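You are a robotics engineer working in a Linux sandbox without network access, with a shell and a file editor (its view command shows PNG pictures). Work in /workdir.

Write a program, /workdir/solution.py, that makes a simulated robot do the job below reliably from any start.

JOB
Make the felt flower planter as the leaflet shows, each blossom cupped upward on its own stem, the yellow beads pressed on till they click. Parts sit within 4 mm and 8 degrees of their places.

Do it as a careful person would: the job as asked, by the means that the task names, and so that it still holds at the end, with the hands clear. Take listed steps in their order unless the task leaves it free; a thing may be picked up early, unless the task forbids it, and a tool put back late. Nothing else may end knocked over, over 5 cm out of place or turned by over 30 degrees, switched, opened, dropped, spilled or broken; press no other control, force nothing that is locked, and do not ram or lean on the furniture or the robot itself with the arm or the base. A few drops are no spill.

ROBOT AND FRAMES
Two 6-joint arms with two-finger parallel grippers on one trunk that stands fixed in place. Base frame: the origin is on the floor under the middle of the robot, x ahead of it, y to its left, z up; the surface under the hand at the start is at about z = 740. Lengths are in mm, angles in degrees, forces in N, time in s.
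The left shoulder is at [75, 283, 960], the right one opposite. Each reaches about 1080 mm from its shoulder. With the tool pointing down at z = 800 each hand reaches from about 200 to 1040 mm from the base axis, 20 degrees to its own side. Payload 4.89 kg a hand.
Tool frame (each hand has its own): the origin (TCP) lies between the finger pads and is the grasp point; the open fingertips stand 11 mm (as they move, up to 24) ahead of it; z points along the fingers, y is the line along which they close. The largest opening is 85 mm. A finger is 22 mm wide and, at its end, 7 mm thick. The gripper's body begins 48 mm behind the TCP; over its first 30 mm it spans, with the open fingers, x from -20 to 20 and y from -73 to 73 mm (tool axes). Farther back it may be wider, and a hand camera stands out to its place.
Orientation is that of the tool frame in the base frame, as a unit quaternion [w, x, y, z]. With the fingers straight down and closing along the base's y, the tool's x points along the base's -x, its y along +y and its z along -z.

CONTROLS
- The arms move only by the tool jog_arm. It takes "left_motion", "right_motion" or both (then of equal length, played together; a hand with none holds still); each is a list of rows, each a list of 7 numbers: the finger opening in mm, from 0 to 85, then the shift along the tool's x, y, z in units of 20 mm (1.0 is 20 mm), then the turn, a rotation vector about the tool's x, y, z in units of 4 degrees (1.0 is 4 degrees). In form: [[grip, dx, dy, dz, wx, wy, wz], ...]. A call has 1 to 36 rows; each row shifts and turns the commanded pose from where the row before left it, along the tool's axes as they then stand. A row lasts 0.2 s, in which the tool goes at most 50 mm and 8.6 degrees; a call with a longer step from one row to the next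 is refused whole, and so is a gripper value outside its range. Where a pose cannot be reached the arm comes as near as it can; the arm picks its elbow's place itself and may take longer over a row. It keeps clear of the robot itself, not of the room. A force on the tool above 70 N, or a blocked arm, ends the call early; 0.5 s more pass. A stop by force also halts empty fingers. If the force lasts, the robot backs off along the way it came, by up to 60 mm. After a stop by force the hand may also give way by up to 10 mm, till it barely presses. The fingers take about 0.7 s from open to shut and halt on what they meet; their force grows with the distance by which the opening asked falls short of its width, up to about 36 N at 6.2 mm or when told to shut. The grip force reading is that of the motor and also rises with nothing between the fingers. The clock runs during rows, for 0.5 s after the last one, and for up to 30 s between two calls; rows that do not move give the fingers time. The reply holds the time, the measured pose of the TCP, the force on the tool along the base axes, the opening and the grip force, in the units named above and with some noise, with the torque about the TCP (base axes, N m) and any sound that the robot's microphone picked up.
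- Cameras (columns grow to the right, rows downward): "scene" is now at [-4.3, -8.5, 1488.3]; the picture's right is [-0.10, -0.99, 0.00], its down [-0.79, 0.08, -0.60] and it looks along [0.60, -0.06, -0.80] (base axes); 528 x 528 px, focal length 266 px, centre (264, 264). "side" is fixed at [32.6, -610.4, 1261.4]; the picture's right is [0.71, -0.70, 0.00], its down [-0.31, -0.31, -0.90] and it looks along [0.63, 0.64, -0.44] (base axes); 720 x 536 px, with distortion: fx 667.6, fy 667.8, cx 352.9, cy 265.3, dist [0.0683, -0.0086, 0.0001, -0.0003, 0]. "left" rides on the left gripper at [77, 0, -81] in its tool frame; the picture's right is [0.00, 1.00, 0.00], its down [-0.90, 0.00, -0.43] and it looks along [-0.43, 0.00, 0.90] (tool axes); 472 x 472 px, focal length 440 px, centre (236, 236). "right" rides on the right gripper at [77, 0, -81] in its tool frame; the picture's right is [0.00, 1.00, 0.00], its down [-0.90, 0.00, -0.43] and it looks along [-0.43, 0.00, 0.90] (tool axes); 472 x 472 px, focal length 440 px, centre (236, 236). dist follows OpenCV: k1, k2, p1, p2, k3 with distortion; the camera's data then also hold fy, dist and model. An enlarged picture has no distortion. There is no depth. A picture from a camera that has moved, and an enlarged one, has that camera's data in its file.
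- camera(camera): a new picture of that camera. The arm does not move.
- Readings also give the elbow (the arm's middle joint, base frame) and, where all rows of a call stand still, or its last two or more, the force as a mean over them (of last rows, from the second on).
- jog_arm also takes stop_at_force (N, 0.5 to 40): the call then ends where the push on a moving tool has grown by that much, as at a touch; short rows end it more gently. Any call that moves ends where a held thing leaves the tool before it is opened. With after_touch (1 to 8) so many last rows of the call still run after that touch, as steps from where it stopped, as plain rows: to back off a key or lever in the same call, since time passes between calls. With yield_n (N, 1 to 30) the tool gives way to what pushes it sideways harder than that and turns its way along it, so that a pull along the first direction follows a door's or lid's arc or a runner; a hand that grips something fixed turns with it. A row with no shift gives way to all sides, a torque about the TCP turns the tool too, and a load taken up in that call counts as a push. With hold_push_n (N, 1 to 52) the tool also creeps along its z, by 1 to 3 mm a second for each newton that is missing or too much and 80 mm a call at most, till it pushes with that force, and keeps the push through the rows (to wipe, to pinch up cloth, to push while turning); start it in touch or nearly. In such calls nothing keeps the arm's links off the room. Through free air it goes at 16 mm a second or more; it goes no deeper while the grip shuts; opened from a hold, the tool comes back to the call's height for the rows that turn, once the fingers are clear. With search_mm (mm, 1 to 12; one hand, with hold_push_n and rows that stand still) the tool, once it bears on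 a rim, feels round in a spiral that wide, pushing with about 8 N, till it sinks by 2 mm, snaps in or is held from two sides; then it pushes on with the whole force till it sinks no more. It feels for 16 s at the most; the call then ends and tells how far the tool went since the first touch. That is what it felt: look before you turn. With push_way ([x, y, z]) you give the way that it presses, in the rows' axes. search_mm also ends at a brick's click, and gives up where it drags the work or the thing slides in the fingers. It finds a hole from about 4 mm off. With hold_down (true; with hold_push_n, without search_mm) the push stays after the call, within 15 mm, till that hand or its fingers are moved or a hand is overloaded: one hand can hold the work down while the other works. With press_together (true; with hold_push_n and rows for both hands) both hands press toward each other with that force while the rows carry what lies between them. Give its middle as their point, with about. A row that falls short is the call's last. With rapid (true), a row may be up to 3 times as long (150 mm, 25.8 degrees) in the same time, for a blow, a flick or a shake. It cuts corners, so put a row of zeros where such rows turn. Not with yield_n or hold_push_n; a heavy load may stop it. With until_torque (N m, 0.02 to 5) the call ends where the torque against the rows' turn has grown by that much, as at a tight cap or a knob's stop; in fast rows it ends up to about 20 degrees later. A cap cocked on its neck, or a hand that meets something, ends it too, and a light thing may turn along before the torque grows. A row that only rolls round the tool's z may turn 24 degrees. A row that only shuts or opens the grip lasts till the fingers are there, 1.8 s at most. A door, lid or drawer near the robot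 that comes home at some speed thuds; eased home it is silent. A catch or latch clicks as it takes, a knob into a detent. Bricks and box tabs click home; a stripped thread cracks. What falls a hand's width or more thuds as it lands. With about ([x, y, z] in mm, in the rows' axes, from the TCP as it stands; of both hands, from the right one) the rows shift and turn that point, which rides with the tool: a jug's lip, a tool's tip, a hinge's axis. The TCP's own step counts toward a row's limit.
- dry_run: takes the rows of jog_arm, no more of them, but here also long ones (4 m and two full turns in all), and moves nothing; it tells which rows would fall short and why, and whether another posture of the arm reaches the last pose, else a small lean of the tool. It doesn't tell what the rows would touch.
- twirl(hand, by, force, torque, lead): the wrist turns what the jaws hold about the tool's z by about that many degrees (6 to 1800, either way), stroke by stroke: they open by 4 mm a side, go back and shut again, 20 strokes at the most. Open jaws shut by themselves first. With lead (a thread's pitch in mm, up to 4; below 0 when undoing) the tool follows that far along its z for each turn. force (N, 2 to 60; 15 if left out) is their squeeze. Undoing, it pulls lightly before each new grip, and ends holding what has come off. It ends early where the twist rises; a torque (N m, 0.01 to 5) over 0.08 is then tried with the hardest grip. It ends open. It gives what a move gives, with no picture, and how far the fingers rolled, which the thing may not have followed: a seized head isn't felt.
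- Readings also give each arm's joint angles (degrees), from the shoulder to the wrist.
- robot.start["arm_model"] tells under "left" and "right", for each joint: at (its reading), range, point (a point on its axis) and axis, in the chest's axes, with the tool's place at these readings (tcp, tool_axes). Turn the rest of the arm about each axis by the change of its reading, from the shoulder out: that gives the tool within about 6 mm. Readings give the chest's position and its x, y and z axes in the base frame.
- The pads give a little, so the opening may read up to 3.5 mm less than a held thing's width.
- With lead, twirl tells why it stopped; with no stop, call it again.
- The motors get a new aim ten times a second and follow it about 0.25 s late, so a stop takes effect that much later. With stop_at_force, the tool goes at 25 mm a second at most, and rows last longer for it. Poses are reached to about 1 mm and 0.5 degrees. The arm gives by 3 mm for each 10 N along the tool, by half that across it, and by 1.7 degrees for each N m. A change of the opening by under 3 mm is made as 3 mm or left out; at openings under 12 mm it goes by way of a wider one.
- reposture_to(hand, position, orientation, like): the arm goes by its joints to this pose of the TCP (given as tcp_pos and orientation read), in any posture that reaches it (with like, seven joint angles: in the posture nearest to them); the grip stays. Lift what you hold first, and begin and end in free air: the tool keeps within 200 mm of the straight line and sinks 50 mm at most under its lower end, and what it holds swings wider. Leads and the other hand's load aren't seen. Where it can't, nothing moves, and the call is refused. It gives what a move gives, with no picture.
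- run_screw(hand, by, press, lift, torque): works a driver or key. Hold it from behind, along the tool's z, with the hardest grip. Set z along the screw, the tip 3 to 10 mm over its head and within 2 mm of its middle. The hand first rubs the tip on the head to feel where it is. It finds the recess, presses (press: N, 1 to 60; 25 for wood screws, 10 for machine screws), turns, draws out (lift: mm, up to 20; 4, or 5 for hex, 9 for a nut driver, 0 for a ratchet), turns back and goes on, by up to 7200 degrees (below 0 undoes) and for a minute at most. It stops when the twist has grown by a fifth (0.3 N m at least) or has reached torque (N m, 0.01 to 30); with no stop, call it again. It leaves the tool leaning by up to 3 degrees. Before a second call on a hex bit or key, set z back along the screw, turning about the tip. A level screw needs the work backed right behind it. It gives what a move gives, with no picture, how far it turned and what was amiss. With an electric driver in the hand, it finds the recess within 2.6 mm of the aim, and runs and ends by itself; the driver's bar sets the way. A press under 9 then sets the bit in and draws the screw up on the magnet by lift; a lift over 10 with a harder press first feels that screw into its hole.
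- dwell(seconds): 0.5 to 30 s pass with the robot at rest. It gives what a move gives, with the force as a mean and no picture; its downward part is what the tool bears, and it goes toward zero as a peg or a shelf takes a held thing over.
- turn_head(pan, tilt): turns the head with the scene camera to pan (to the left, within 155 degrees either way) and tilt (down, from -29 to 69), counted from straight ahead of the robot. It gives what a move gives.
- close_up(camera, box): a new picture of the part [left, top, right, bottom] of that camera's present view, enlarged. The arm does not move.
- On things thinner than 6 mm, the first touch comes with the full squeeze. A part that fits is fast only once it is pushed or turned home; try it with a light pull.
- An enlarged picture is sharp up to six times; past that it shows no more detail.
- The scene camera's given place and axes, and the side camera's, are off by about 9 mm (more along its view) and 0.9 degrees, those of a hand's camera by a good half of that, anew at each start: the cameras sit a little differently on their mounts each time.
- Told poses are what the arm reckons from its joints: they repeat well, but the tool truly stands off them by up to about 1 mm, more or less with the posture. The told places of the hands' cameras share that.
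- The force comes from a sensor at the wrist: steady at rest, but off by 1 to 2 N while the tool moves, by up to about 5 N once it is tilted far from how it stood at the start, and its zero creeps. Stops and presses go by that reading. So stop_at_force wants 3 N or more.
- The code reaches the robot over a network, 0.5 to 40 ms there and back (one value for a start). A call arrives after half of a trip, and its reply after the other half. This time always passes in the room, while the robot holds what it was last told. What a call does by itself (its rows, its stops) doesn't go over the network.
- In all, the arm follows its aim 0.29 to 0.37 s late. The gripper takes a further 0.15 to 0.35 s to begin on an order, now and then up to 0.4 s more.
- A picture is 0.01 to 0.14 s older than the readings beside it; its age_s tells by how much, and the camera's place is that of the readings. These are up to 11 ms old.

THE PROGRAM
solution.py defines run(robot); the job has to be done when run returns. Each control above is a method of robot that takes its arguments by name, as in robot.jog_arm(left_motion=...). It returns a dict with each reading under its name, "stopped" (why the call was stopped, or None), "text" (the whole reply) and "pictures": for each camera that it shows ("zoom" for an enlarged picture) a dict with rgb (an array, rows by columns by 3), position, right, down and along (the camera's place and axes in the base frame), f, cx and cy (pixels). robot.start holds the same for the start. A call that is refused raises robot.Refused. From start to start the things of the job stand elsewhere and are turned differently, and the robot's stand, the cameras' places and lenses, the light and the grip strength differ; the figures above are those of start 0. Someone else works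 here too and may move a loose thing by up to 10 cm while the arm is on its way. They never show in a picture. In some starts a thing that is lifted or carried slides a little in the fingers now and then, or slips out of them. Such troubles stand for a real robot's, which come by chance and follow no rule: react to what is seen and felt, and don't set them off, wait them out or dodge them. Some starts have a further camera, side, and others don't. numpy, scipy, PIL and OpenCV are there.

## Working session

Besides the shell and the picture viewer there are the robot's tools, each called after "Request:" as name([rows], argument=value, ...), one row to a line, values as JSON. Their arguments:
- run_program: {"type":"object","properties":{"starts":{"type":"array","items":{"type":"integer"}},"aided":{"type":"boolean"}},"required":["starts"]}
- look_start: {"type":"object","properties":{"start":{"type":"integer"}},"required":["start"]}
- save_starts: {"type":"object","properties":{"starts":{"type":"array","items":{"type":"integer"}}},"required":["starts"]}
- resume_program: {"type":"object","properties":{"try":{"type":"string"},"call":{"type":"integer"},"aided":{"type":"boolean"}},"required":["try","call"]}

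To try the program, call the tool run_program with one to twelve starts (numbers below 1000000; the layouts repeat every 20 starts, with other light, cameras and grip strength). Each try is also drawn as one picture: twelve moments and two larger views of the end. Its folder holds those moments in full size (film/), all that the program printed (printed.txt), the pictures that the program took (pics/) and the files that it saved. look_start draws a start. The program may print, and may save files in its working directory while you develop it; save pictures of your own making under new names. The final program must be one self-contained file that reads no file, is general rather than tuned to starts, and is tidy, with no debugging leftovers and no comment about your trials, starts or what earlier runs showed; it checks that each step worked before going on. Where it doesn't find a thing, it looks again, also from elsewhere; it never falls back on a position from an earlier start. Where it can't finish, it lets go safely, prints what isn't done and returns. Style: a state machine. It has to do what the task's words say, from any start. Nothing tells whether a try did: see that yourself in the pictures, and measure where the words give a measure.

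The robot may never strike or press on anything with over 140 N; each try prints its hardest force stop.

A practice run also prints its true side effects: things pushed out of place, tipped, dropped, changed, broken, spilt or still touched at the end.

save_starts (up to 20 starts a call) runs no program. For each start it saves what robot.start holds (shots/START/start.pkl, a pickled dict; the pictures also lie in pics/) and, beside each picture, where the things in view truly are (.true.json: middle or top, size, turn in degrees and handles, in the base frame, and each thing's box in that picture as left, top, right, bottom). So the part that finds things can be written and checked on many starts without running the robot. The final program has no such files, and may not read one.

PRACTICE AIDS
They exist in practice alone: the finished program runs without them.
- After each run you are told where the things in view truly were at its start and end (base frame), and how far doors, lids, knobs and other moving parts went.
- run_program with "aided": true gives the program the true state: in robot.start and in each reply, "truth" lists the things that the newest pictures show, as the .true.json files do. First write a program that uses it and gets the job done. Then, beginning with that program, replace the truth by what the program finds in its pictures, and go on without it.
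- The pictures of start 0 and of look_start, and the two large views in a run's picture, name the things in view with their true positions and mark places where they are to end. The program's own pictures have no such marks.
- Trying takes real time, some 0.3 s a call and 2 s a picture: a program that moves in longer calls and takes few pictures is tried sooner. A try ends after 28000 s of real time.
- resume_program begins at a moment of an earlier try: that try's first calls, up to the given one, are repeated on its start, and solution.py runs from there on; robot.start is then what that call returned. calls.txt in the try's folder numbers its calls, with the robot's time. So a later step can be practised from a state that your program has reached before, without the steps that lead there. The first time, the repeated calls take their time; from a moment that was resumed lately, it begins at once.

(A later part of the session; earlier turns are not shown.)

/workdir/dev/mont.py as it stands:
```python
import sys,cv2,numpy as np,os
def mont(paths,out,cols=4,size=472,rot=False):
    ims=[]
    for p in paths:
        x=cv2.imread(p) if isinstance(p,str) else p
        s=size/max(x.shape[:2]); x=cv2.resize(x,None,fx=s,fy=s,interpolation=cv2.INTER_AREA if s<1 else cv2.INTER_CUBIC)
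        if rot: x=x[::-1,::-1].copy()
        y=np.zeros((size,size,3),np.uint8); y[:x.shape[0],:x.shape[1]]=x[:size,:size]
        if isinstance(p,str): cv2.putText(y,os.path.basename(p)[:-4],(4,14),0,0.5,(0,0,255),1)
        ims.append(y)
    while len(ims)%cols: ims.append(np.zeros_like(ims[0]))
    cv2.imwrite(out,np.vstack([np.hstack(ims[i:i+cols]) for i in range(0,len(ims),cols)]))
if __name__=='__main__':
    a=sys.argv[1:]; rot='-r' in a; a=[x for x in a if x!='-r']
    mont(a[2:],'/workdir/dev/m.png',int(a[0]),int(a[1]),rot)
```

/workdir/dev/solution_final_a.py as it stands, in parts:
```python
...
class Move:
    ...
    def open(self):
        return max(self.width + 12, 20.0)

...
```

Request:
run_program(starts=[64,65,66,67,68,69,70,71,72,73])

```text
start 64: the program ran to its end; ended at 688 s after 463 calls; force stops 0; side effects: none; picture: runs/037_start64/film.png
truly, at the start (base frame, mm): short stem middle [740.0, 260.0, 802.0], turned -90.0 degrees; felt leaf middle [740.0, 40.0, 786.0], turned -90.0 degrees; large purple blossom middle [570.0, 241.0, 764.0], turned -90.0 degrees; small white blossom middle [640.0, -329.0, 764.0], turned -90.0 degrees; long stem middle [740.0, 212.0, 819.0], turned -90.0 degrees; felt leaf middle [740.0, -20.0, 786.0], turned -90.0 degrees; large pink blossom middle [658.0, 241.0, 764.0], turned -90.0 degrees; small purple blossom middle [565.0, -251.0, 764.0], turned -90.0 degrees; short stem middle [740.0, 116.0, 802.0], turned -90.0 degrees; felt leaf middle [740.0, -80.0, 786.0], turned -90.0 degrees; large blue blossom middle [570.0, 153.0, 764.0], turned -90.0 degrees; small pink blossom middle [640.0, -251.0, 764.0], turned -90.0 degrees; long stem middle [740.0, 164.0, 819.0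], turned -90.0 degrees; felt leaf middle [740.0, -140.0, 786.0], turned -90.0 degrees; large white blossom middle [658.0, 153.0, 764.0], turned -90.0 degrees; small blue blossom middle [565.0, -329.0, 764.0], turned -90.0 degrees
truly, at the end (base frame, mm): short stem middle [623.0, 55.0, 816.0], turned -90.0 degrees; felt leaf middle [583.0, 55.0, 804.0], turned -89.0 degrees; large purple blossom middle [623.0, 53.0, 858.0], turned -90.0 degrees; small white blossom middle [623.0, 53.0, 861.0], turned -90.0 degrees; long stem middle [623.0, -15.0, 833.0], turned -90.0 degrees; felt leaf middle [583.0, -15.0, 804.0], turned -90.0 degrees; large pink blossom middle [623.0, -17.0, 893.0], turned -90.0 degrees; small purple blossom middle [623.0, -16.0, 896.0], turned -90.0 degrees; short stem middle [623.0, -85.0, 816.0], turned -72.0 degrees; felt leaf middle [583.0, -85.0, 804.0], turned -89.0 degrees; large blue blossom middle [623.0, -87.0, 858.0], turned -90.0 degrees; small pink blossom middle [623.0, -87.0, 861.0], turned -89.0 degrees; long stem middle [623.0, -155.0, 833.0], turned -90.0 degrees; felt leaf middle [583.0, -155.0, 804.0], turned -90.0 degrees; large white blossom middle [623.0, -157.0, 893.0], turned -90.0 degrees; small blue blossom middle [623.0, -156.0, 896.0], turned -89.0 degrees
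large white blossom of flower 4: it stopped 16 mm short
bead of flower 3: the right arm was stopped: stopped in row 7 (right hand): the held thing left the tool; the commanded pose is now the measured one
bead of flower 3: the fingers closed to 8.8 mm
The planter is finished.

start 65: the program ran to its end; ended at 610 s after 406 calls; force stops 0; side effects: none; picture: runs/037_start65/film.png
truly, at the start (base frame, mm): short stem middle [690.0, 160.0, 802.0], turned -90.0 degrees; felt leaf middle [690.0, -60.0, 786.0], turned -90.0 degrees; large purple blossom middle [520.0, 141.0, 764.0], turned -90.0 degrees; small white blossom middle [590.0, -429.0, 764.0], turned -90.0 degrees; long stem middle [690.0, 112.0, 819.0], turned -90.0 degrees; felt leaf middle [690.0, -120.0, 786.0], turned -90.0 degrees; large pink blossom middle [608.0, 141.0, 764.0], turned -90.0 degrees; small purple blossom middle [515.0, -351.0, 764.0], turned -90.0 degrees; short stem middle [690.0, 16.0, 802.0], turned -90.0 degrees; felt leaf middle [690.0, -180.0, 786.0], turned -90.0 degrees; large blue blossom middle [520.0, 53.0, 764.0], turned -90.0 degrees; small pink blossom middle [590.0, -351.0, 764.0], turned -90.0 degrees; long stem middle [690.0, 64.0, 819.0], turned -90.0 degrees; felt leaf middle [690.0, -240.0, 786.0], turned -90.0 degrees; large white blossom middle [608.0, 53.0, 764.0], turned -90.0 degrees; small blue blossom middle [515.0, -429.0, 764.0], turned -90.0 degrees
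truly, at the end (base frame, mm): short stem middle [573.0, -45.0, 816.0], turned -90.0 degrees; felt leaf middle [533.0, -45.0, 804.0], turned -90.0 degrees; large purple blossom middle [573.0, -46.0, 858.0], turned -90.0 degrees; small white blossom middle [573.0, -46.0, 861.0], turned -90.0 degrees; long stem middle [573.0, -115.0, 833.0], turned -90.0 degrees; felt leaf middle [533.0, -115.0, 804.0], turned -91.0 degrees; large pink blossom middle [574.0, -117.0, 893.0], turned -90.0 degrees; small purple blossom middle [574.0, -116.0, 896.0], turned -90.0 degrees; short stem middle [573.0, -185.0, 816.0], turned -90.0 degrees; felt leaf middle [533.0, -185.0, 804.0], turned -91.0 degrees; large blue blossom middle [573.0, -186.0, 858.0], turned -90.0 degrees; small pink blossom middle [573.0, -186.0, 861.0], turned -90.0 degrees; long stem middle [573.0, -255.0, 833.0], turned -90.0 degrees; felt leaf middle [533.0, -255.0, 804.0], turned -90.0 degrees; large white blossom middle [573.0, -256.0, 893.0], turned -91.0 degrees; small blue blossom middle [573.0, -256.0, 896.0], turned -90.0 degrees
The planter is finished.

start 66: the program ran to its end; ended at 555 s after 385 calls; force stops 0; side effects: none; picture: runs/037_start66/film.png
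truly, at the start (base frame, mm): short stem middle [690.0, 310.0, 802.0], turned -90.0 degrees; felt leaf middle [690.0, 90.0, 786.0], turned -90.0 degrees; large purple blossom middle [520.0, 291.0, 764.0], turned -90.0 degrees; small white blossom middle [590.0, -279.0, 764.0], turned -90.0 degrees; long stem middle [690.0, 262.0, 819.0], turned -90.0 degrees; felt leaf middle [690.0, 30.0, 786.0], turned -90.0 degrees; large pink blossom middle [608.0, 291.0, 764.0], turned -90.0 degrees; small purple blossom middle [515.0, -201.0, 764.0], turned -90.0 degrees; short stem middle [690.0, 166.0, 802.0], turned -90.0 degrees; felt leaf middle [690.0, -30.0, 786.0], turned -90.0 degrees; large blue blossom middle [520.0, 203.0, 764.0], turned -90.0 degrees; small pink blossom middle [590.0, -201.0, 764.0], turned -90.0 degrees; long stem middle [690.0, 214.0, 819.0], turned -90.0 degrees; felt leaf middle [690.0, -90.0, 786.0], turned -90.0 degrees; large white blossom middle [608.0, 203.0, 764.0], turned -90.0 degrees; small blue blossom middle [515.0, -279.0, 764.0], turned -90.0 degrees
truly, at the end (base frame, mm): short stem middle [573.0, 105.0, 816.0], turned -90.0 degrees; felt leaf middle [533.0, 105.0, 804.0], turned -90.0 degrees; large purple blossom middle [573.0, 103.0, 858.0], turned -90.0 degrees; small white blossom middle [573.0, 104.0, 861.0], turned -90.0 degrees; long stem middle [573.0, 35.0, 833.0], turned -81.0 degrees; felt leaf middle [533.0, 35.0, 804.0], turned -90.0 degrees; large pink blossom middle [573.0, 34.0, 893.0], turned -90.0 degrees; small purple blossom middle [573.0, 34.0, 896.0], turned -90.0 degrees; short stem middle [573.0, -35.0, 816.0], turned -90.0 degrees; felt leaf middle [533.0, -35.0, 804.0], turned -91.0 degrees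; large blue blossom middle [573.0, -36.0, 858.0], turned -90.0 degrees; small pink blossom middle [573.0, -36.0, 861.0], turned -90.0 degrees; long stem middle [573.0, -105.0, 833.0], turned -90.0 degrees; felt leaf middle [533.0, -105.0, 804.0], turned -90.0 degrees; large white blossom middle [573.0, -107.0, 893.0], turned -90.0 degrees; small blue blossom middle [573.0, -106.0, 896.0], turned -90.0 degrees
The planter is finished.

start 67: the program ran to its end; ended at 645 s after 415 calls; force stops 0; side effects: none; picture: runs/037_start67/film.png
truly, at the start (base frame, mm): short stem middle [690.0, 310.0, 802.0], turned -90.0 degrees; felt leaf middle [690.0, 90.0, 786.0], turned -90.0 degrees; large purple blossom middle [520.0, 291.0, 764.0], turned -90.0 degrees; small white blossom middle [590.0, -279.0, 764.0], turned -90.0 degrees; long stem middle [690.0, 262.0, 819.0], turned -90.0 degrees; felt leaf middle [690.0, 30.0, 786.0], turned -90.0 degrees; large pink blossom middle [608.0, 291.0, 764.0], turned -90.0 degrees; small purple blossom middle [515.0, -201.0, 764.0], turned -90.0 degrees; short stem middle [690.0, 166.0, 802.0], turned -90.0 degrees; felt leaf middle [690.0, -30.0, 786.0], turned -90.0 degrees; large blue blossom middle [520.0, 203.0, 764.0], turned -90.0 degrees; small pink blossom middle [590.0, -201.0, 764.0], turned -90.0 degrees; long stem middle [690.0, 214.0, 819.0], turned -90.0 degrees; felt leaf middle [690.0, -90.0, 786.0], turned -90.0 degrees; large white blossom middle [608.0, 203.0, 764.0], turned -90.0 degrees; small blue blossom middle [515.0, -279.0, 764.0], turned -90.0 degrees
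truly, at the end (base frame, mm): short stem middle [573.0, 105.0, 816.0], turned -102.0 degrees; felt leaf middle [533.0, 105.0, 804.0], turned -90.0 degrees; large purple blossom middle [574.0, 103.0, 858.0], turned -90.0 degrees; small white blossom middle [573.0, 104.0, 861.0], turned -90.0 degrees; long stem middle [573.0, 35.0, 833.0], turned -90.0 degrees; felt leaf middle [533.0, 35.0, 804.0], turned -90.0 degrees; large pink blossom middle [573.0, 33.0, 893.0], turned -90.0 degrees; small purple blossom middle [573.0, 34.0, 896.0], turned -90.0 degrees; short stem middle [573.0, -35.0, 816.0], turned -90.0 degrees; felt leaf middle [533.0, -35.0, 804.0], turned -90.0 degrees; large blue blossom middle [573.0, -37.0, 858.0], turned -90.0 degrees; small pink blossom middle [574.0, -34.0, 861.0], turned 54.0 degrees; long stem middle [573.0, -105.0, 833.0], turned -90.0 degrees; felt leaf middle [533.0, -105.0, 804.0], turned -90.0 degrees; large white blossom middle [573.0, -107.0, 893.0], turned -90.0 degrees; small blue blossom middle [574.0, -106.0, 896.0], turned -90.0 degrees
small pink blossom of flower 3: the right arm was stopped: stopped in row 5 (right hand): the held thing left the tool; the commanded pose is now the measured one
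The planter is finished.

start 68: the program ran to its end; ended at 589 s after 383 calls; force stops 0; side effects: none; picture: runs/037_start68/film.png
truly, at the start (base frame, mm): short stem middle [740.0, 260.0, 802.0], turned -90.0 degrees; felt leaf middle [740.0, 40.0, 786.0], turned -90.0 degrees; large purple blossom middle [570.0, 241.0, 764.0], turned -90.0 degrees; small white blossom middle [640.0, -329.0, 764.0], turned -90.0 degrees; long stem middle [740.0, 212.0, 819.0], turned -90.0 degrees; felt leaf middle [740.0, -20.0, 786.0], turned -90.0 degrees; large pink blossom middle [658.0, 241.0, 764.0], turned -90.0 degrees; small purple blossom middle [565.0, -251.0, 764.0], turned -90.0 degrees; short stem middle [740.0, 116.0, 802.0], turned -90.0 degrees; felt leaf middle [740.0, -80.0, 786.0], turned -90.0 degrees; large blue blossom middle [570.0, 153.0, 764.0], turned -90.0 degrees; small pink blossom middle [640.0, -251.0, 764.0], turned -90.0 degrees; long stem middle [740.0, 164.0, 819.0], turned -90.0 degrees; felt leaf middle [740.0, -140.0, 786.0], turned -90.0 degrees; large white blossom middle [658.0, 153.0, 764.0], turned -90.0 degrees; small blue blossom middle [565.0, -329.0, 764.0], turned -90.0 degrees
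truly, at the end (base frame, mm): short stem middle [623.0, 55.0, 816.0], turned -90.0 degrees; felt leaf middle [583.0, 55.0, 804.0], turned -90.0 degrees; large purple blossom middle [623.0, 53.0, 858.0], turned -90.0 degrees; small white blossom middle [623.0, 54.0, 861.0], turned -90.0 degrees; long stem middle [623.0, -15.0, 833.0], turned -90.0 degrees; felt leaf middle [583.0, -15.0, 804.0], turned -90.0 degrees; large pink blossom middle [623.0, -17.0, 893.0], turned -90.0 degrees; small purple blossom middle [623.0, -16.0, 896.0], turned -90.0 degrees; short stem middle [623.0, -85.0, 816.0], turned -90.0 degrees; felt leaf middle [583.0, -85.0, 804.0], turned -90.0 degrees; large blue blossom middle [623.0, -87.0, 858.0], turned -90.0 degrees; small pink blossom middle [623.0, -87.0, 861.0], turned -91.0 degrees; long stem middle [623.0, -155.0, 833.0], turned -90.0 degrees; felt leaf middle [583.0, -155.0, 804.0], turned -91.0 degrees; large white blossom middle [623.0, -157.0, 893.0], turned -90.0 degrees; small blue blossom middle [623.0, -156.0, 896.0], turned -89.0 degrees
The planter is finished.

start 69: the program ran to its end; ended at 657 s after 435 calls; force stops 0; side effects: none; picture: runs/037_start69/film.png
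truly, at the start (base frame, mm): short stem middle [790.0, 310.0, 802.0], turned -90.0 degrees; felt leaf middle [790.0, 90.0, 786.0], turned -90.0 degrees; large purple blossom middle [620.0, 291.0, 764.0], turned -90.0 degrees; small white blossom middle [690.0, -279.0, 764.0], turned -90.0 degrees; long stem middle [790.0, 262.0, 819.0], turned -90.0 degrees; felt leaf middle [790.0, 30.0, 786.0], turned -90.0 degrees; large pink blossom middle [708.0, 292.0, 764.0], turned -90.0 degrees; small purple blossom middle [615.0, -201.0, 764.0], turned -90.0 degrees; short stem middle [790.0, 166.0, 802.0], turned -90.0 degrees; felt leaf middle [790.0, -30.0, 786.0], turned -90.0 degrees; large blue blossom middle [620.0, 203.0, 764.0], turned -90.0 degrees; small pink blossom middle [690.0, -201.0, 764.0], turned -90.0 degrees; long stem middle [790.0, 214.0, 819.0], turned -90.0 degrees; felt leaf middle [790.0, -90.0, 786.0], turned -90.0 degrees; large white blossom middle [708.0, 204.0, 764.0], turned -90.0 degrees; small blue blossom middle [615.0, -279.0, 764.0], turned -90.0 degrees
truly, at the end (base frame, mm): short stem middle [673.0, 105.0, 816.0], turned -90.0 degrees; felt leaf middle [633.0, 105.0, 804.0], turned -90.0 degrees; large purple blossom middle [673.0, 103.0, 858.0], turned -90.0 degrees; small white blossom middle [673.0, 104.0, 861.0], turned -90.0 degrees; long stem middle [673.0, 35.0, 833.0], turned -90.0 degrees; felt leaf middle [633.0, 35.0, 804.0], turned -90.0 degrees; large pink blossom middle [673.0, 33.0, 893.0], turned -90.0 degrees; small purple blossom middle [673.0, 34.0, 896.0], turned -89.0 degrees; short stem middle [673.0, -35.0, 816.0], turned -90.0 degrees; felt leaf middle [633.0, -35.0, 804.0], turned -90.0 degrees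; large blue blossom middle [673.0, -37.0, 858.0], turned -90.0 degrees; small pink blossom middle [673.0, -36.0, 861.0], turned -90.0 degrees; long stem middle [673.0, -105.0, 833.0], turned -90.0 degrees; felt leaf middle [633.0, -105.0, 804.0], turned -90.0 degrees; large white blossom middle [673.0, -106.0, 893.0], turned -90.0 degrees; small blue blossom middle [673.0, -106.0, 896.0], turned -90.0 degrees
The planter is finished.

start 70: the program ran to its end; ended at 732 s after 459 calls; force stops 0; side effects: none; picture: runs/037_start70/film.png
truly, at the start (base frame, mm): short stem middle [740.0, 210.0, 802.0], turned -90.0 degrees; felt leaf middle [740.0, -10.0, 786.0], turned -90.0 degrees; large purple blossom middle [570.0, 191.0, 764.0], turned -90.0 degrees; small white blossom middle [640.0, -379.0, 764.0], turned -90.0 degrees; long stem middle [740.0, 162.0, 819.0], turned -90.0 degrees; felt leaf middle [740.0, -70.0, 786.0], turned -90.0 degrees; large pink blossom middle [658.0, 192.0, 764.0], turned -90.0 degrees; small purple blossom middle [565.0, -301.0, 764.0], turned -90.0 degrees; short stem middle [740.0, 66.0, 802.0], turned -90.0 degrees; felt leaf middle [740.0, -130.0, 786.0], turned -90.0 degrees; large blue blossom middle [570.0, 103.0, 764.0], turned -90.0 degrees; small pink blossom middle [640.0, -301.0, 764.0], turned -90.0 degrees; long stem middle [740.0, 114.0, 819.0], turned -90.0 degrees; felt leaf middle [740.0, -190.0, 786.0], turned -90.0 degrees; large white blossom middle [658.0, 104.0, 764.0], turned -90.0 degrees; small blue blossom middle [565.0, -379.0, 764.0], turned -90.0 degrees
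truly, at the end (base frame, mm): short stem middle [623.0, 5.0, 816.0], turned -79.0 degrees; felt leaf middle [583.0, 5.0, 804.0], turned 87.0 degrees; large purple blossom middle [623.0, 3.0, 858.0], turned -90.0 degrees; small white blossom middle [623.0, 4.0, 861.0], turned -90.0 degrees; long stem middle [623.0, -65.0, 833.0], turned -90.0 degrees; felt leaf middle [583.0, -65.0, 804.0], turned -90.0 degrees; large pink blossom middle [623.0, -66.0, 893.0], turned -92.0 degrees; small purple blossom middle [623.0, -66.0, 896.0], turned -91.0 degrees; short stem middle [623.0, -135.0, 816.0], turned -90.0 degrees; felt leaf middle [583.0, -135.0, 804.0], turned -90.0 degrees; large blue blossom middle [623.0, -137.0, 858.0], turned -90.0 degrees; small pink blossom middle [623.0, -136.0, 861.0], turned -90.0 degrees; long stem middle [623.0, -205.0, 833.0], turned -90.0 degrees; felt leaf middle [583.0, -205.0, 804.0], turned -89.0 degrees; large white blossom middle [624.0, -207.0, 893.0], turned -90.0 degrees; small blue blossom middle [624.0, -206.0, 896.0], turned -90.0 degrees
leaf of flower 1: the right arm was stopped: stopped in row 7 (right hand): the held thing left the tool; the commanded pose is now the measured one
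The planter is finished.

start 71: the program ran to its end; ended at 679 s after 444 calls; force stops 0; side effects: none; picture: runs/037_start71/film.png
truly, at the start (base frame, mm): short stem middle [790.0, 160.0, 802.0], turned -90.0 degrees; felt leaf middle [790.0, -60.0, 786.0], turned -90.0 degrees; large purple blossom middle [620.0, 141.0, 764.0], turned -90.0 degrees; small white blossom middle [690.0, -429.0, 764.0], turned -90.0 degrees; long stem middle [790.0, 112.0, 819.0], turned -90.0 degrees; felt leaf middle [790.0, -120.0, 786.0], turned -90.0 degrees; large pink blossom middle [708.0, 141.0, 764.0], turned -90.0 degrees; small purple blossom middle [615.0, -351.0, 764.0], turned -90.0 degrees; short stem middle [790.0, 16.0, 802.0], turned -90.0 degrees; felt leaf middle [790.0, -180.0, 786.0], turned -90.0 degrees; large blue blossom middle [620.0, 53.0, 764.0], turned -90.0 degrees; small pink blossom middle [690.0, -351.0, 764.0], turned -90.0 degrees; long stem middle [790.0, 64.0, 819.0], turned -90.0 degrees; felt leaf middle [790.0, -240.0, 786.0], turned -90.0 degrees; large white blossom middle [708.0, 53.0, 764.0], turned -90.0 degrees; small blue blossom middle [615.0, -429.0, 764.0], turned -90.0 degrees
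truly, at the end (base frame, mm): short stem middle [673.0, -45.0, 816.0], turned -90.0 degrees; felt leaf middle [633.0, -45.0, 804.0], turned -90.0 degrees; large purple blossom middle [673.0, -47.0, 858.0], turned -90.0 degrees; small white blossom middle [673.0, -46.0, 861.0], turned -90.0 degrees; long stem middle [673.0, -115.0, 833.0], turned -90.0 degrees; felt leaf middle [633.0, -115.0, 804.0], turned -90.0 degrees; large pink blossom middle [673.0, -117.0, 893.0], turned -90.0 degrees; small purple blossom middle [673.0, -116.0, 896.0], turned -91.0 degrees; short stem middle [673.0, -185.0, 816.0], turned -74.0 degrees; felt leaf middle [633.0, -185.0, 804.0], turned -90.0 degrees; large blue blossom middle [673.0, -186.0, 858.0], turned -90.0 degrees; small pink blossom middle [673.0, -186.0, 861.0], turned -88.0 degrees; long stem middle [673.0, -255.0, 833.0], turned -77.0 degrees; felt leaf middle [633.0, -255.0, 804.0], turned -90.0 degrees; large white blossom middle [673.0, -256.0, 893.0], turned -90.0 degrees; small blue blossom middle [674.0, -256.0, 896.0], turned -90.0 degrees
long stem of flower 4: it is 4 mm and 2 degrees off
The planter is finished.

start 72: the program ran to its end; ended at 644 s after 438 calls; force stops 0; side effects: none; picture: runs/037_start72/film.png
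truly, at the start (base frame, mm): short stem middle [790.0, 260.0, 802.0], turned -90.0 degrees; felt leaf middle [790.0, 40.0, 786.0], turned -90.0 degrees; large purple blossom middle [620.0, 241.0, 764.0], turned -90.0 degrees; small white blossom middle [690.0, -329.0, 764.0], turned -90.0 degrees; long stem middle [790.0, 212.0, 819.0], turned -90.0 degrees; felt leaf middle [790.0, -20.0, 786.0], turned -90.0 degrees; large pink blossom middle [708.0, 241.0, 764.0], turned -90.0 degrees; small purple blossom middle [615.0, -251.0, 764.0], turned -90.0 degrees; short stem middle [790.0, 116.0, 802.0], turned -90.0 degrees; felt leaf middle [790.0, -80.0, 786.0], turned -90.0 degrees; large blue blossom middle [620.0, 153.0, 764.0], turned -90.0 degrees; small pink blossom middle [690.0, -251.0, 764.0], turned -90.0 degrees; long stem middle [790.0, 164.0, 819.0], turned -90.0 degrees; felt leaf middle [790.0, -140.0, 786.0], turned -90.0 degrees; large white blossom middle [708.0, 153.0, 764.0], turned -90.0 degrees; small blue blossom middle [615.0, -329.0, 764.0], turned -90.0 degrees
truly, at the end (base frame, mm): short stem middle [673.0, 55.0, 816.0], turned -90.0 degrees; felt leaf middle [633.0, 55.0, 804.0], turned -90.0 degrees; large purple blossom middle [673.0, 54.0, 858.0], turned -90.0 degrees; small white blossom middle [673.0, 54.0, 861.0], turned -89.0 degrees; long stem middle [673.0, -15.0, 833.0], turned -90.0 degrees; felt leaf middle [633.0, -15.0, 804.0], turned -90.0 degrees; large pink blossom middle [673.0, -17.0, 893.0], turned -91.0 degrees; small purple blossom middle [673.0, -16.0, 896.0], turned -90.0 degrees; short stem middle [673.0, -85.0, 816.0], turned -90.0 degrees; felt leaf middle [633.0, -85.0, 804.0], turned -90.0 degrees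; large blue blossom middle [673.0, -87.0, 858.0], turned -90.0 degrees; small pink blossom middle [673.0, -87.0, 861.0], turned -90.0 degrees; long stem middle [673.0, -155.0, 833.0], turned -90.0 degrees; felt leaf middle [633.0, -155.0, 804.0], turned -89.0 degrees; large white blossom middle [673.0, -157.0, 893.0], turned -90.0 degrees; small blue blossom middle [673.0, -156.0, 896.0], turned -89.0 degrees
small pink blossom of flower 3: it is 2 mm and 13 degrees off
small purple blossom of flower 2: it is not where it was in the fingers
small purple blossom of flower 2: it is not where it was in the fingers
small purple blossom of flower 2: it is not where it was in the fingers
small purple blossom of flower 2: it is not where it was in the fingers
small purple blossom of flower 2: it is not where it was in the fingers
small purple blossom of flower 2: it is not where it was in the fingers
The planter is finished.

start 73: the program ran to its end; ended at 570 s after 395 calls; force stops 0; side effects: none; picture: runs/037_start73/film.png
truly, at the start (base frame, mm): short stem middle [740.0, 210.0, 802.0], turned -90.0 degrees; felt leaf middle [740.0, -10.0, 786.0], turned -90.0 degrees; large purple blossom middle [570.0, 191.0, 764.0], turned -90.0 degrees; small white blossom middle [640.0, -379.0, 764.0], turned -90.0 degrees; long stem middle [740.0, 162.0, 819.0], turned -90.0 degrees; felt leaf middle [740.0, -70.0, 786.0], turned -90.0 degrees; large pink blossom middle [658.0, 191.0, 764.0], turned -90.0 degrees; small purple blossom middle [565.0, -301.0, 764.0], turned -90.0 degrees; short stem middle [740.0, 66.0, 802.0], turned -90.0 degrees; felt leaf middle [740.0, -130.0, 786.0], turned -90.0 degrees; large blue blossom middle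 [570.0, 103.0, 764.0], turned -90.0 degrees; small pink blossom middle [640.0, -301.0, 764.0], turned -90.0 degrees; long stem middle [740.0, 114.0, 819.0], turned -90.0 degrees; felt leaf middle [740.0, -190.0, 786.0], turned -90.0 degrees; large white blossom middle [658.0, 103.0, 764.0], turned -90.0 degrees; small blue blossom middle [565.0, -379.0, 764.0], turned -90.0 degrees
truly, at the end (base frame, mm): short stem middle [623.0, 5.0, 816.0], turned -90.0 degrees; felt leaf middle [583.0, 5.0, 804.0], turned -90.0 degrees; large purple blossom middle [623.0, 3.0, 858.0], turned -90.0 degrees; small white blossom middle [623.0, 3.0, 861.0], turned -91.0 degrees; long stem middle [623.0, -65.0, 833.0], turned -90.0 degrees; felt leaf middle [583.0, -65.0, 804.0], turned -90.0 degrees; large pink blossom middle [623.0, -67.0, 893.0], turned -90.0 degrees; small purple blossom middle [623.0, -66.0, 896.0], turned -91.0 degrees; short stem middle [623.0, -135.0, 816.0], turned -90.0 degrees; felt leaf middle [583.0, -135.0, 804.0], turned -90.0 degrees; large blue blossom middle [623.0, -137.0, 858.0], turned -90.0 degrees; small pink blossom middle [623.0, -136.0, 861.0], turned -91.0 degrees; long stem middle [623.0, -205.0, 833.0], turned -90.0 degrees; felt leaf middle [583.0, -205.0, 804.0], turned -90.0 degrees; large white blossom middle [623.0, -207.0, 893.0], turned -90.0 degrees; small blue blossom middle [623.0, -206.0, 896.0], turned -90.0 degrees
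short stem of flower 1: it stopped 19 mm short
The planter is finished.
```

```bash
cd /workdir; ls runs/037_start64/pics | grep png | tr '\n' ' '; python3 dev/mont.py 5 280 $(for s in 64 65 66 67 68 69 70 71 72 73; do ls runs/037_start$s/pics/*.png | sort -V | tail -1; done)
```

```text
000_left.png 000_right.png 000_scene.png 000_side.png 005_scene.png 006_zoom.png 008_right.png 009_zoom.png 010_zoom.png 011_zoom.png 012_zoom.png 015_right.png 016_zoom.png 017_zoom.png 018_zoom.png 020_right.png 021_zoom.png 022_zoom.png 025_right.png 026_zoom.png 027_zoom.png 029_right.png 030_zoom.png 031_zoom.png 032_zoom.png 036_left.png 037_zoom.png 038_zoom.png 039_zoom.png 040_zoom.png 043_left.png 044_zoom.png 045_zoom.png 046_zoom.png 048_left.png 049_zoom.png 050_zoom.png 053_left.png 054_zoom.png 055_zoom.png 057_left.png 058_zoom.png 059_zoom.png 060_zoom.png 064_right.png 067_zoom.png 068_zoom.png 070_zoom.png 071_zoom.png 073_zoom.png 074_zoom.png 077_zoom.png 078_zoom.png 080_zoom.png 083_zoom.png 089_zoom.png 096_zoom.png 098_zoom.png 104_zoom.png 112_zoom.png 114_zoom.png 120_zoom.png 127_zoom.png 130_zoom.png 136_zoom.png 143_zoom.png 145_zoom.png 156_right.png 159_zoom.png 160_zoom.png 163_zoom.png 169_zoom.png 176_zoom.png 178_zoom.png 184_zoom.png 192_zoom.png 194_zoom.png 200_zoom.png 207_zoom.png 209_zoom.png 215_zoom.png 222_zoom.png 225_zoom.png 230_zoom.png 237_zoom.png 239_zoom.png 244_zoom.png 251_zoom.png 253_zoom.png 259_zoom.png 265_zoom.png 268_zoom.png 273_zoom.png 281_zoom.png 287_zoom.png 290_zoom.png 296_zoom.png 302_zoom.png 305_zoom.png 310_zoom.png 316_zoom.png 319_zoom.png 324_zoom.png 331_zoom.png 334_zoom.png 339_zoom.png 345_zoom.png 347_zoom.png 353_zoom.png 359_zoom.png 368_zoom.png 370_zoom.png 379_right.png 381_zoom.png 382_zoom.png 384_zoom.png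 392_right.png 394_zoom.png 395_zoom.png 397_zoom.png 399_zoom.png 409_right.png 411_zoom.png 412_zoom.png 414_zoom.png 416_zoom.png 423_right.png 425_zoom.png 426_zoom.png 428_zoom.png 430_zoom.png 440_right.png 442_zoom.png 443_zoom.png 445_zoom.png 450_zoom.png 459_zoom.png 467_zoom.png 469_zoom.png 474_zoom.png 480_zoom.png 489_zoom.png 491_zoom.png 496_zoom.png 502_zoom.png 511_zoom.png 
```

View /workdir/dev/m.png

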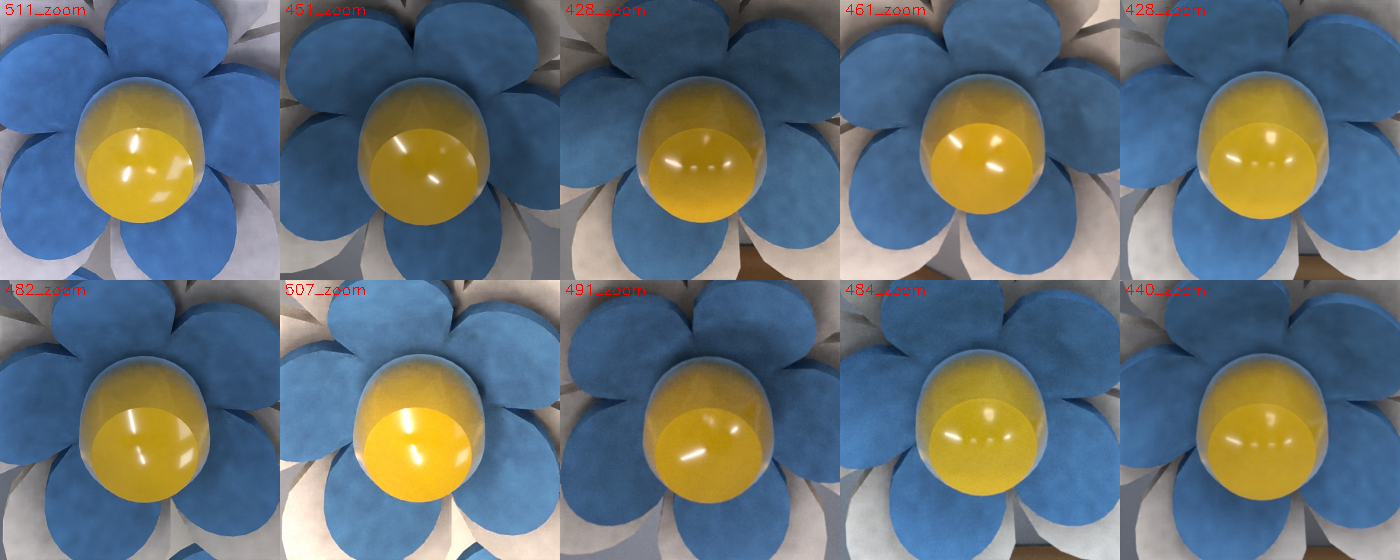

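```bash
cd /workdir; md5sum solution.py dev/solution_final_a.py; wc -l solution.py; python3 -c "import ast;ast.parse(open('solution.py').read());print('parses')"; grep -nE "open\(|truth|pickle|imwrite|\.save\(|np\.load|TODO|debug" solution.py | head; ls runs | tail -12
```

```text
3d2f5ad18b6577ffa2215fe72e3dd935  solution.py
3d2f5ad18b6577ffa2215fe72e3dd935  dev/solution_final_a.py
2166 solution.py
parses
1247:    def open(self):
036_start47
036_start60
037_start64
037_start65
037_start66
037_start67
037_start68
037_start69
037_start70
037_start71
037_start72
037_start73
```

```bash
cd /workdir; sed -n 1,140p solution.py
```

```text
"""Builds the felt flower planter: leaves, stems, large and small blossoms, then the beads.

Lengths are in mm and angles in degrees. A pose is a 4 x 4 matrix. Every part has its own frame,
with z along its axis and the origin at its foot.
"""
import itertools
from collections import Counter
from contextlib import suppress
from dataclasses import dataclass, replace
from enum import Enum, auto
from functools import lru_cache
from typing import Iterable

import cv2
import numpy as np
from scipy.optimize import least_squares, linear_sum_assignment
from scipy.spatial import cKDTree
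from scipy.spatial.transform import Rotation

# ---------------------------------------------------------------------------------------------
# Poses
# ---------------------------------------------------------------------------------------------

X, Y, Z = np.eye(3)
RANDOM = np.random.default_rng(0)


def pose(at=(0, 0, 0), axes=np.eye(3)):
    frame = np.eye(4)
    frame[:3, :3], frame[:3, 3] = axes, at
    return frame


def shift(x=0.0, y=0.0, z=0.0):
    return pose((x, y, z))


def turn(rotation_vector):
    return pose(axes=cv2.Rodrigues(np.radians(np.asarray(rotation_vector, float)))[0])


def rotation_vector(frame):
    return Rotation.from_matrix(frame[:3, :3]).as_rotvec(degrees=True)


def inverse(frame):
    return pose(-frame[:3, :3].T @ frame[:3, 3], frame[:3, :3].T)


def carry(frame, points):
    return np.asarray(points, float) @ frame[:3, :3].T + frame[:3, 3]


def place(frame):
    return frame[:3, 3].copy()


def length(vector):
    return float(np.linalg.norm(vector))


def unit(vector):
    return vector / max(length(vector), 1e-9)


def angle_between(a, b):
    return float(np.degrees(np.arctan2(length(np.cross(a, b)), a @ b)))


def swing(a, b):
    """The shortest turn that takes direction a to direction b."""
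    axis = np.cross(a, b)
    return turn(unit(axis if length(axis) > 1e-9 else X) * angle_between(a, b))


def lean(frame):
    return angle_between(frame[:3, 2], Z)


def heading(frame):
    """The turn about z that is left once the frame is stood upright."""
    return bearing((swing(frame[:3, 2], Z) @ frame)[:3, 0])


def wrap(angle, period=360.0):
    return (angle + period / 2) % period - period / 2


def leaning(at, yaw, slope):
    """A frame whose z leans by slope toward its own -x, as seen from above."""
    return pose(at) @ turn(Z * yaw) @ turn(Y * -slope)


def bearing(vector):
    return float(np.degrees(np.arctan2(vector[1], vector[0])))


def ring(radius, z=0.0, count=32):
    angles = np.linspace(0, 2 * np.pi, count, endpoint=False)
    return np.c_[radius * np.cos(angles), radius * np.sin(angles), np.full(count, float(z))]


def lathe(*profile):
    return np.vstack([ring(radius, z) for z, radius in profile])


def corners(low, high):
    return np.array(list(itertools.product(*zip(low, high))), float)


# ---------------------------------------------------------------------------------------------
# The kit. Its frame lies in the middle of the planter's top, with x away from the bow.
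# ---------------------------------------------------------------------------------------------

# The leaflet's flowers from left to right: stem, large blossom, small blossom.
FLOWERS = (('short', 'purple', 'white'), ('long', 'pink', 'purple'),
           ('short', 'blue', 'pink'), ('long', 'white', 'blue'))
KINDS = ('leaf', 'stem', 'large', 'small', 'bead')
BLOSSOM_COLOURS = ('pink', 'purple', 'blue', 'white')

COLUMNS = (105.0, 35.0, -35.0, -105.0)
LEAF_ROW, STEM_ROW = -22.0, 18.0
HOLES = np.array([(x, y, 0.0) for x in (LEAF_ROW, STEM_ROW) for y in COLUMNS])
EYELET_RADII = (5.0,) * 4 + (6.0,) * 4
TABLE_TOP, BOARD_TOP, RACK_TOP, STAND_TOP = -43.0, -34.0, -18.0, -24.8

# Boxes (low corner, high corner), the highest first: planter, two racks, board, table.
FIXTURES = np.array([((-42.5, -140, -60), (42.5, 140, 0)),
                     ((120, -110, -60), (150, 110, RACK_TOP)),
                     ((120, 149, -60), (150, 327, RACK_TOP)),
                     ((-90, -340, -60), (170, 340, BOARD_TOP)),
                     ((-900, -1500, -200), (900, 1500, TABLE_TOP))], float)
LABEL = (-88, 186, BOARD_TOP), (-68, 335, BOARD_TOP)
# The leaflet leans back behind the board; its foot is given from the nearest to the farthest it may stand.
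LEAFLET_FEET, LEAFLET_SLOPE, LEAFLET_WIDTH, LEAFLET_HEIGHT = (188.0, 197.0, 208.0, 225.0), 20.0, 405.0, 280.0
# To the right of the leaflet the table is used as far as this x and y.
NOOK = 340.0, -420.0

# Where the board holds the parts' feet.
HOLDERS = {'leaf': [(135, y, -32.0) for y in (90, 30, -30, -90)],
```

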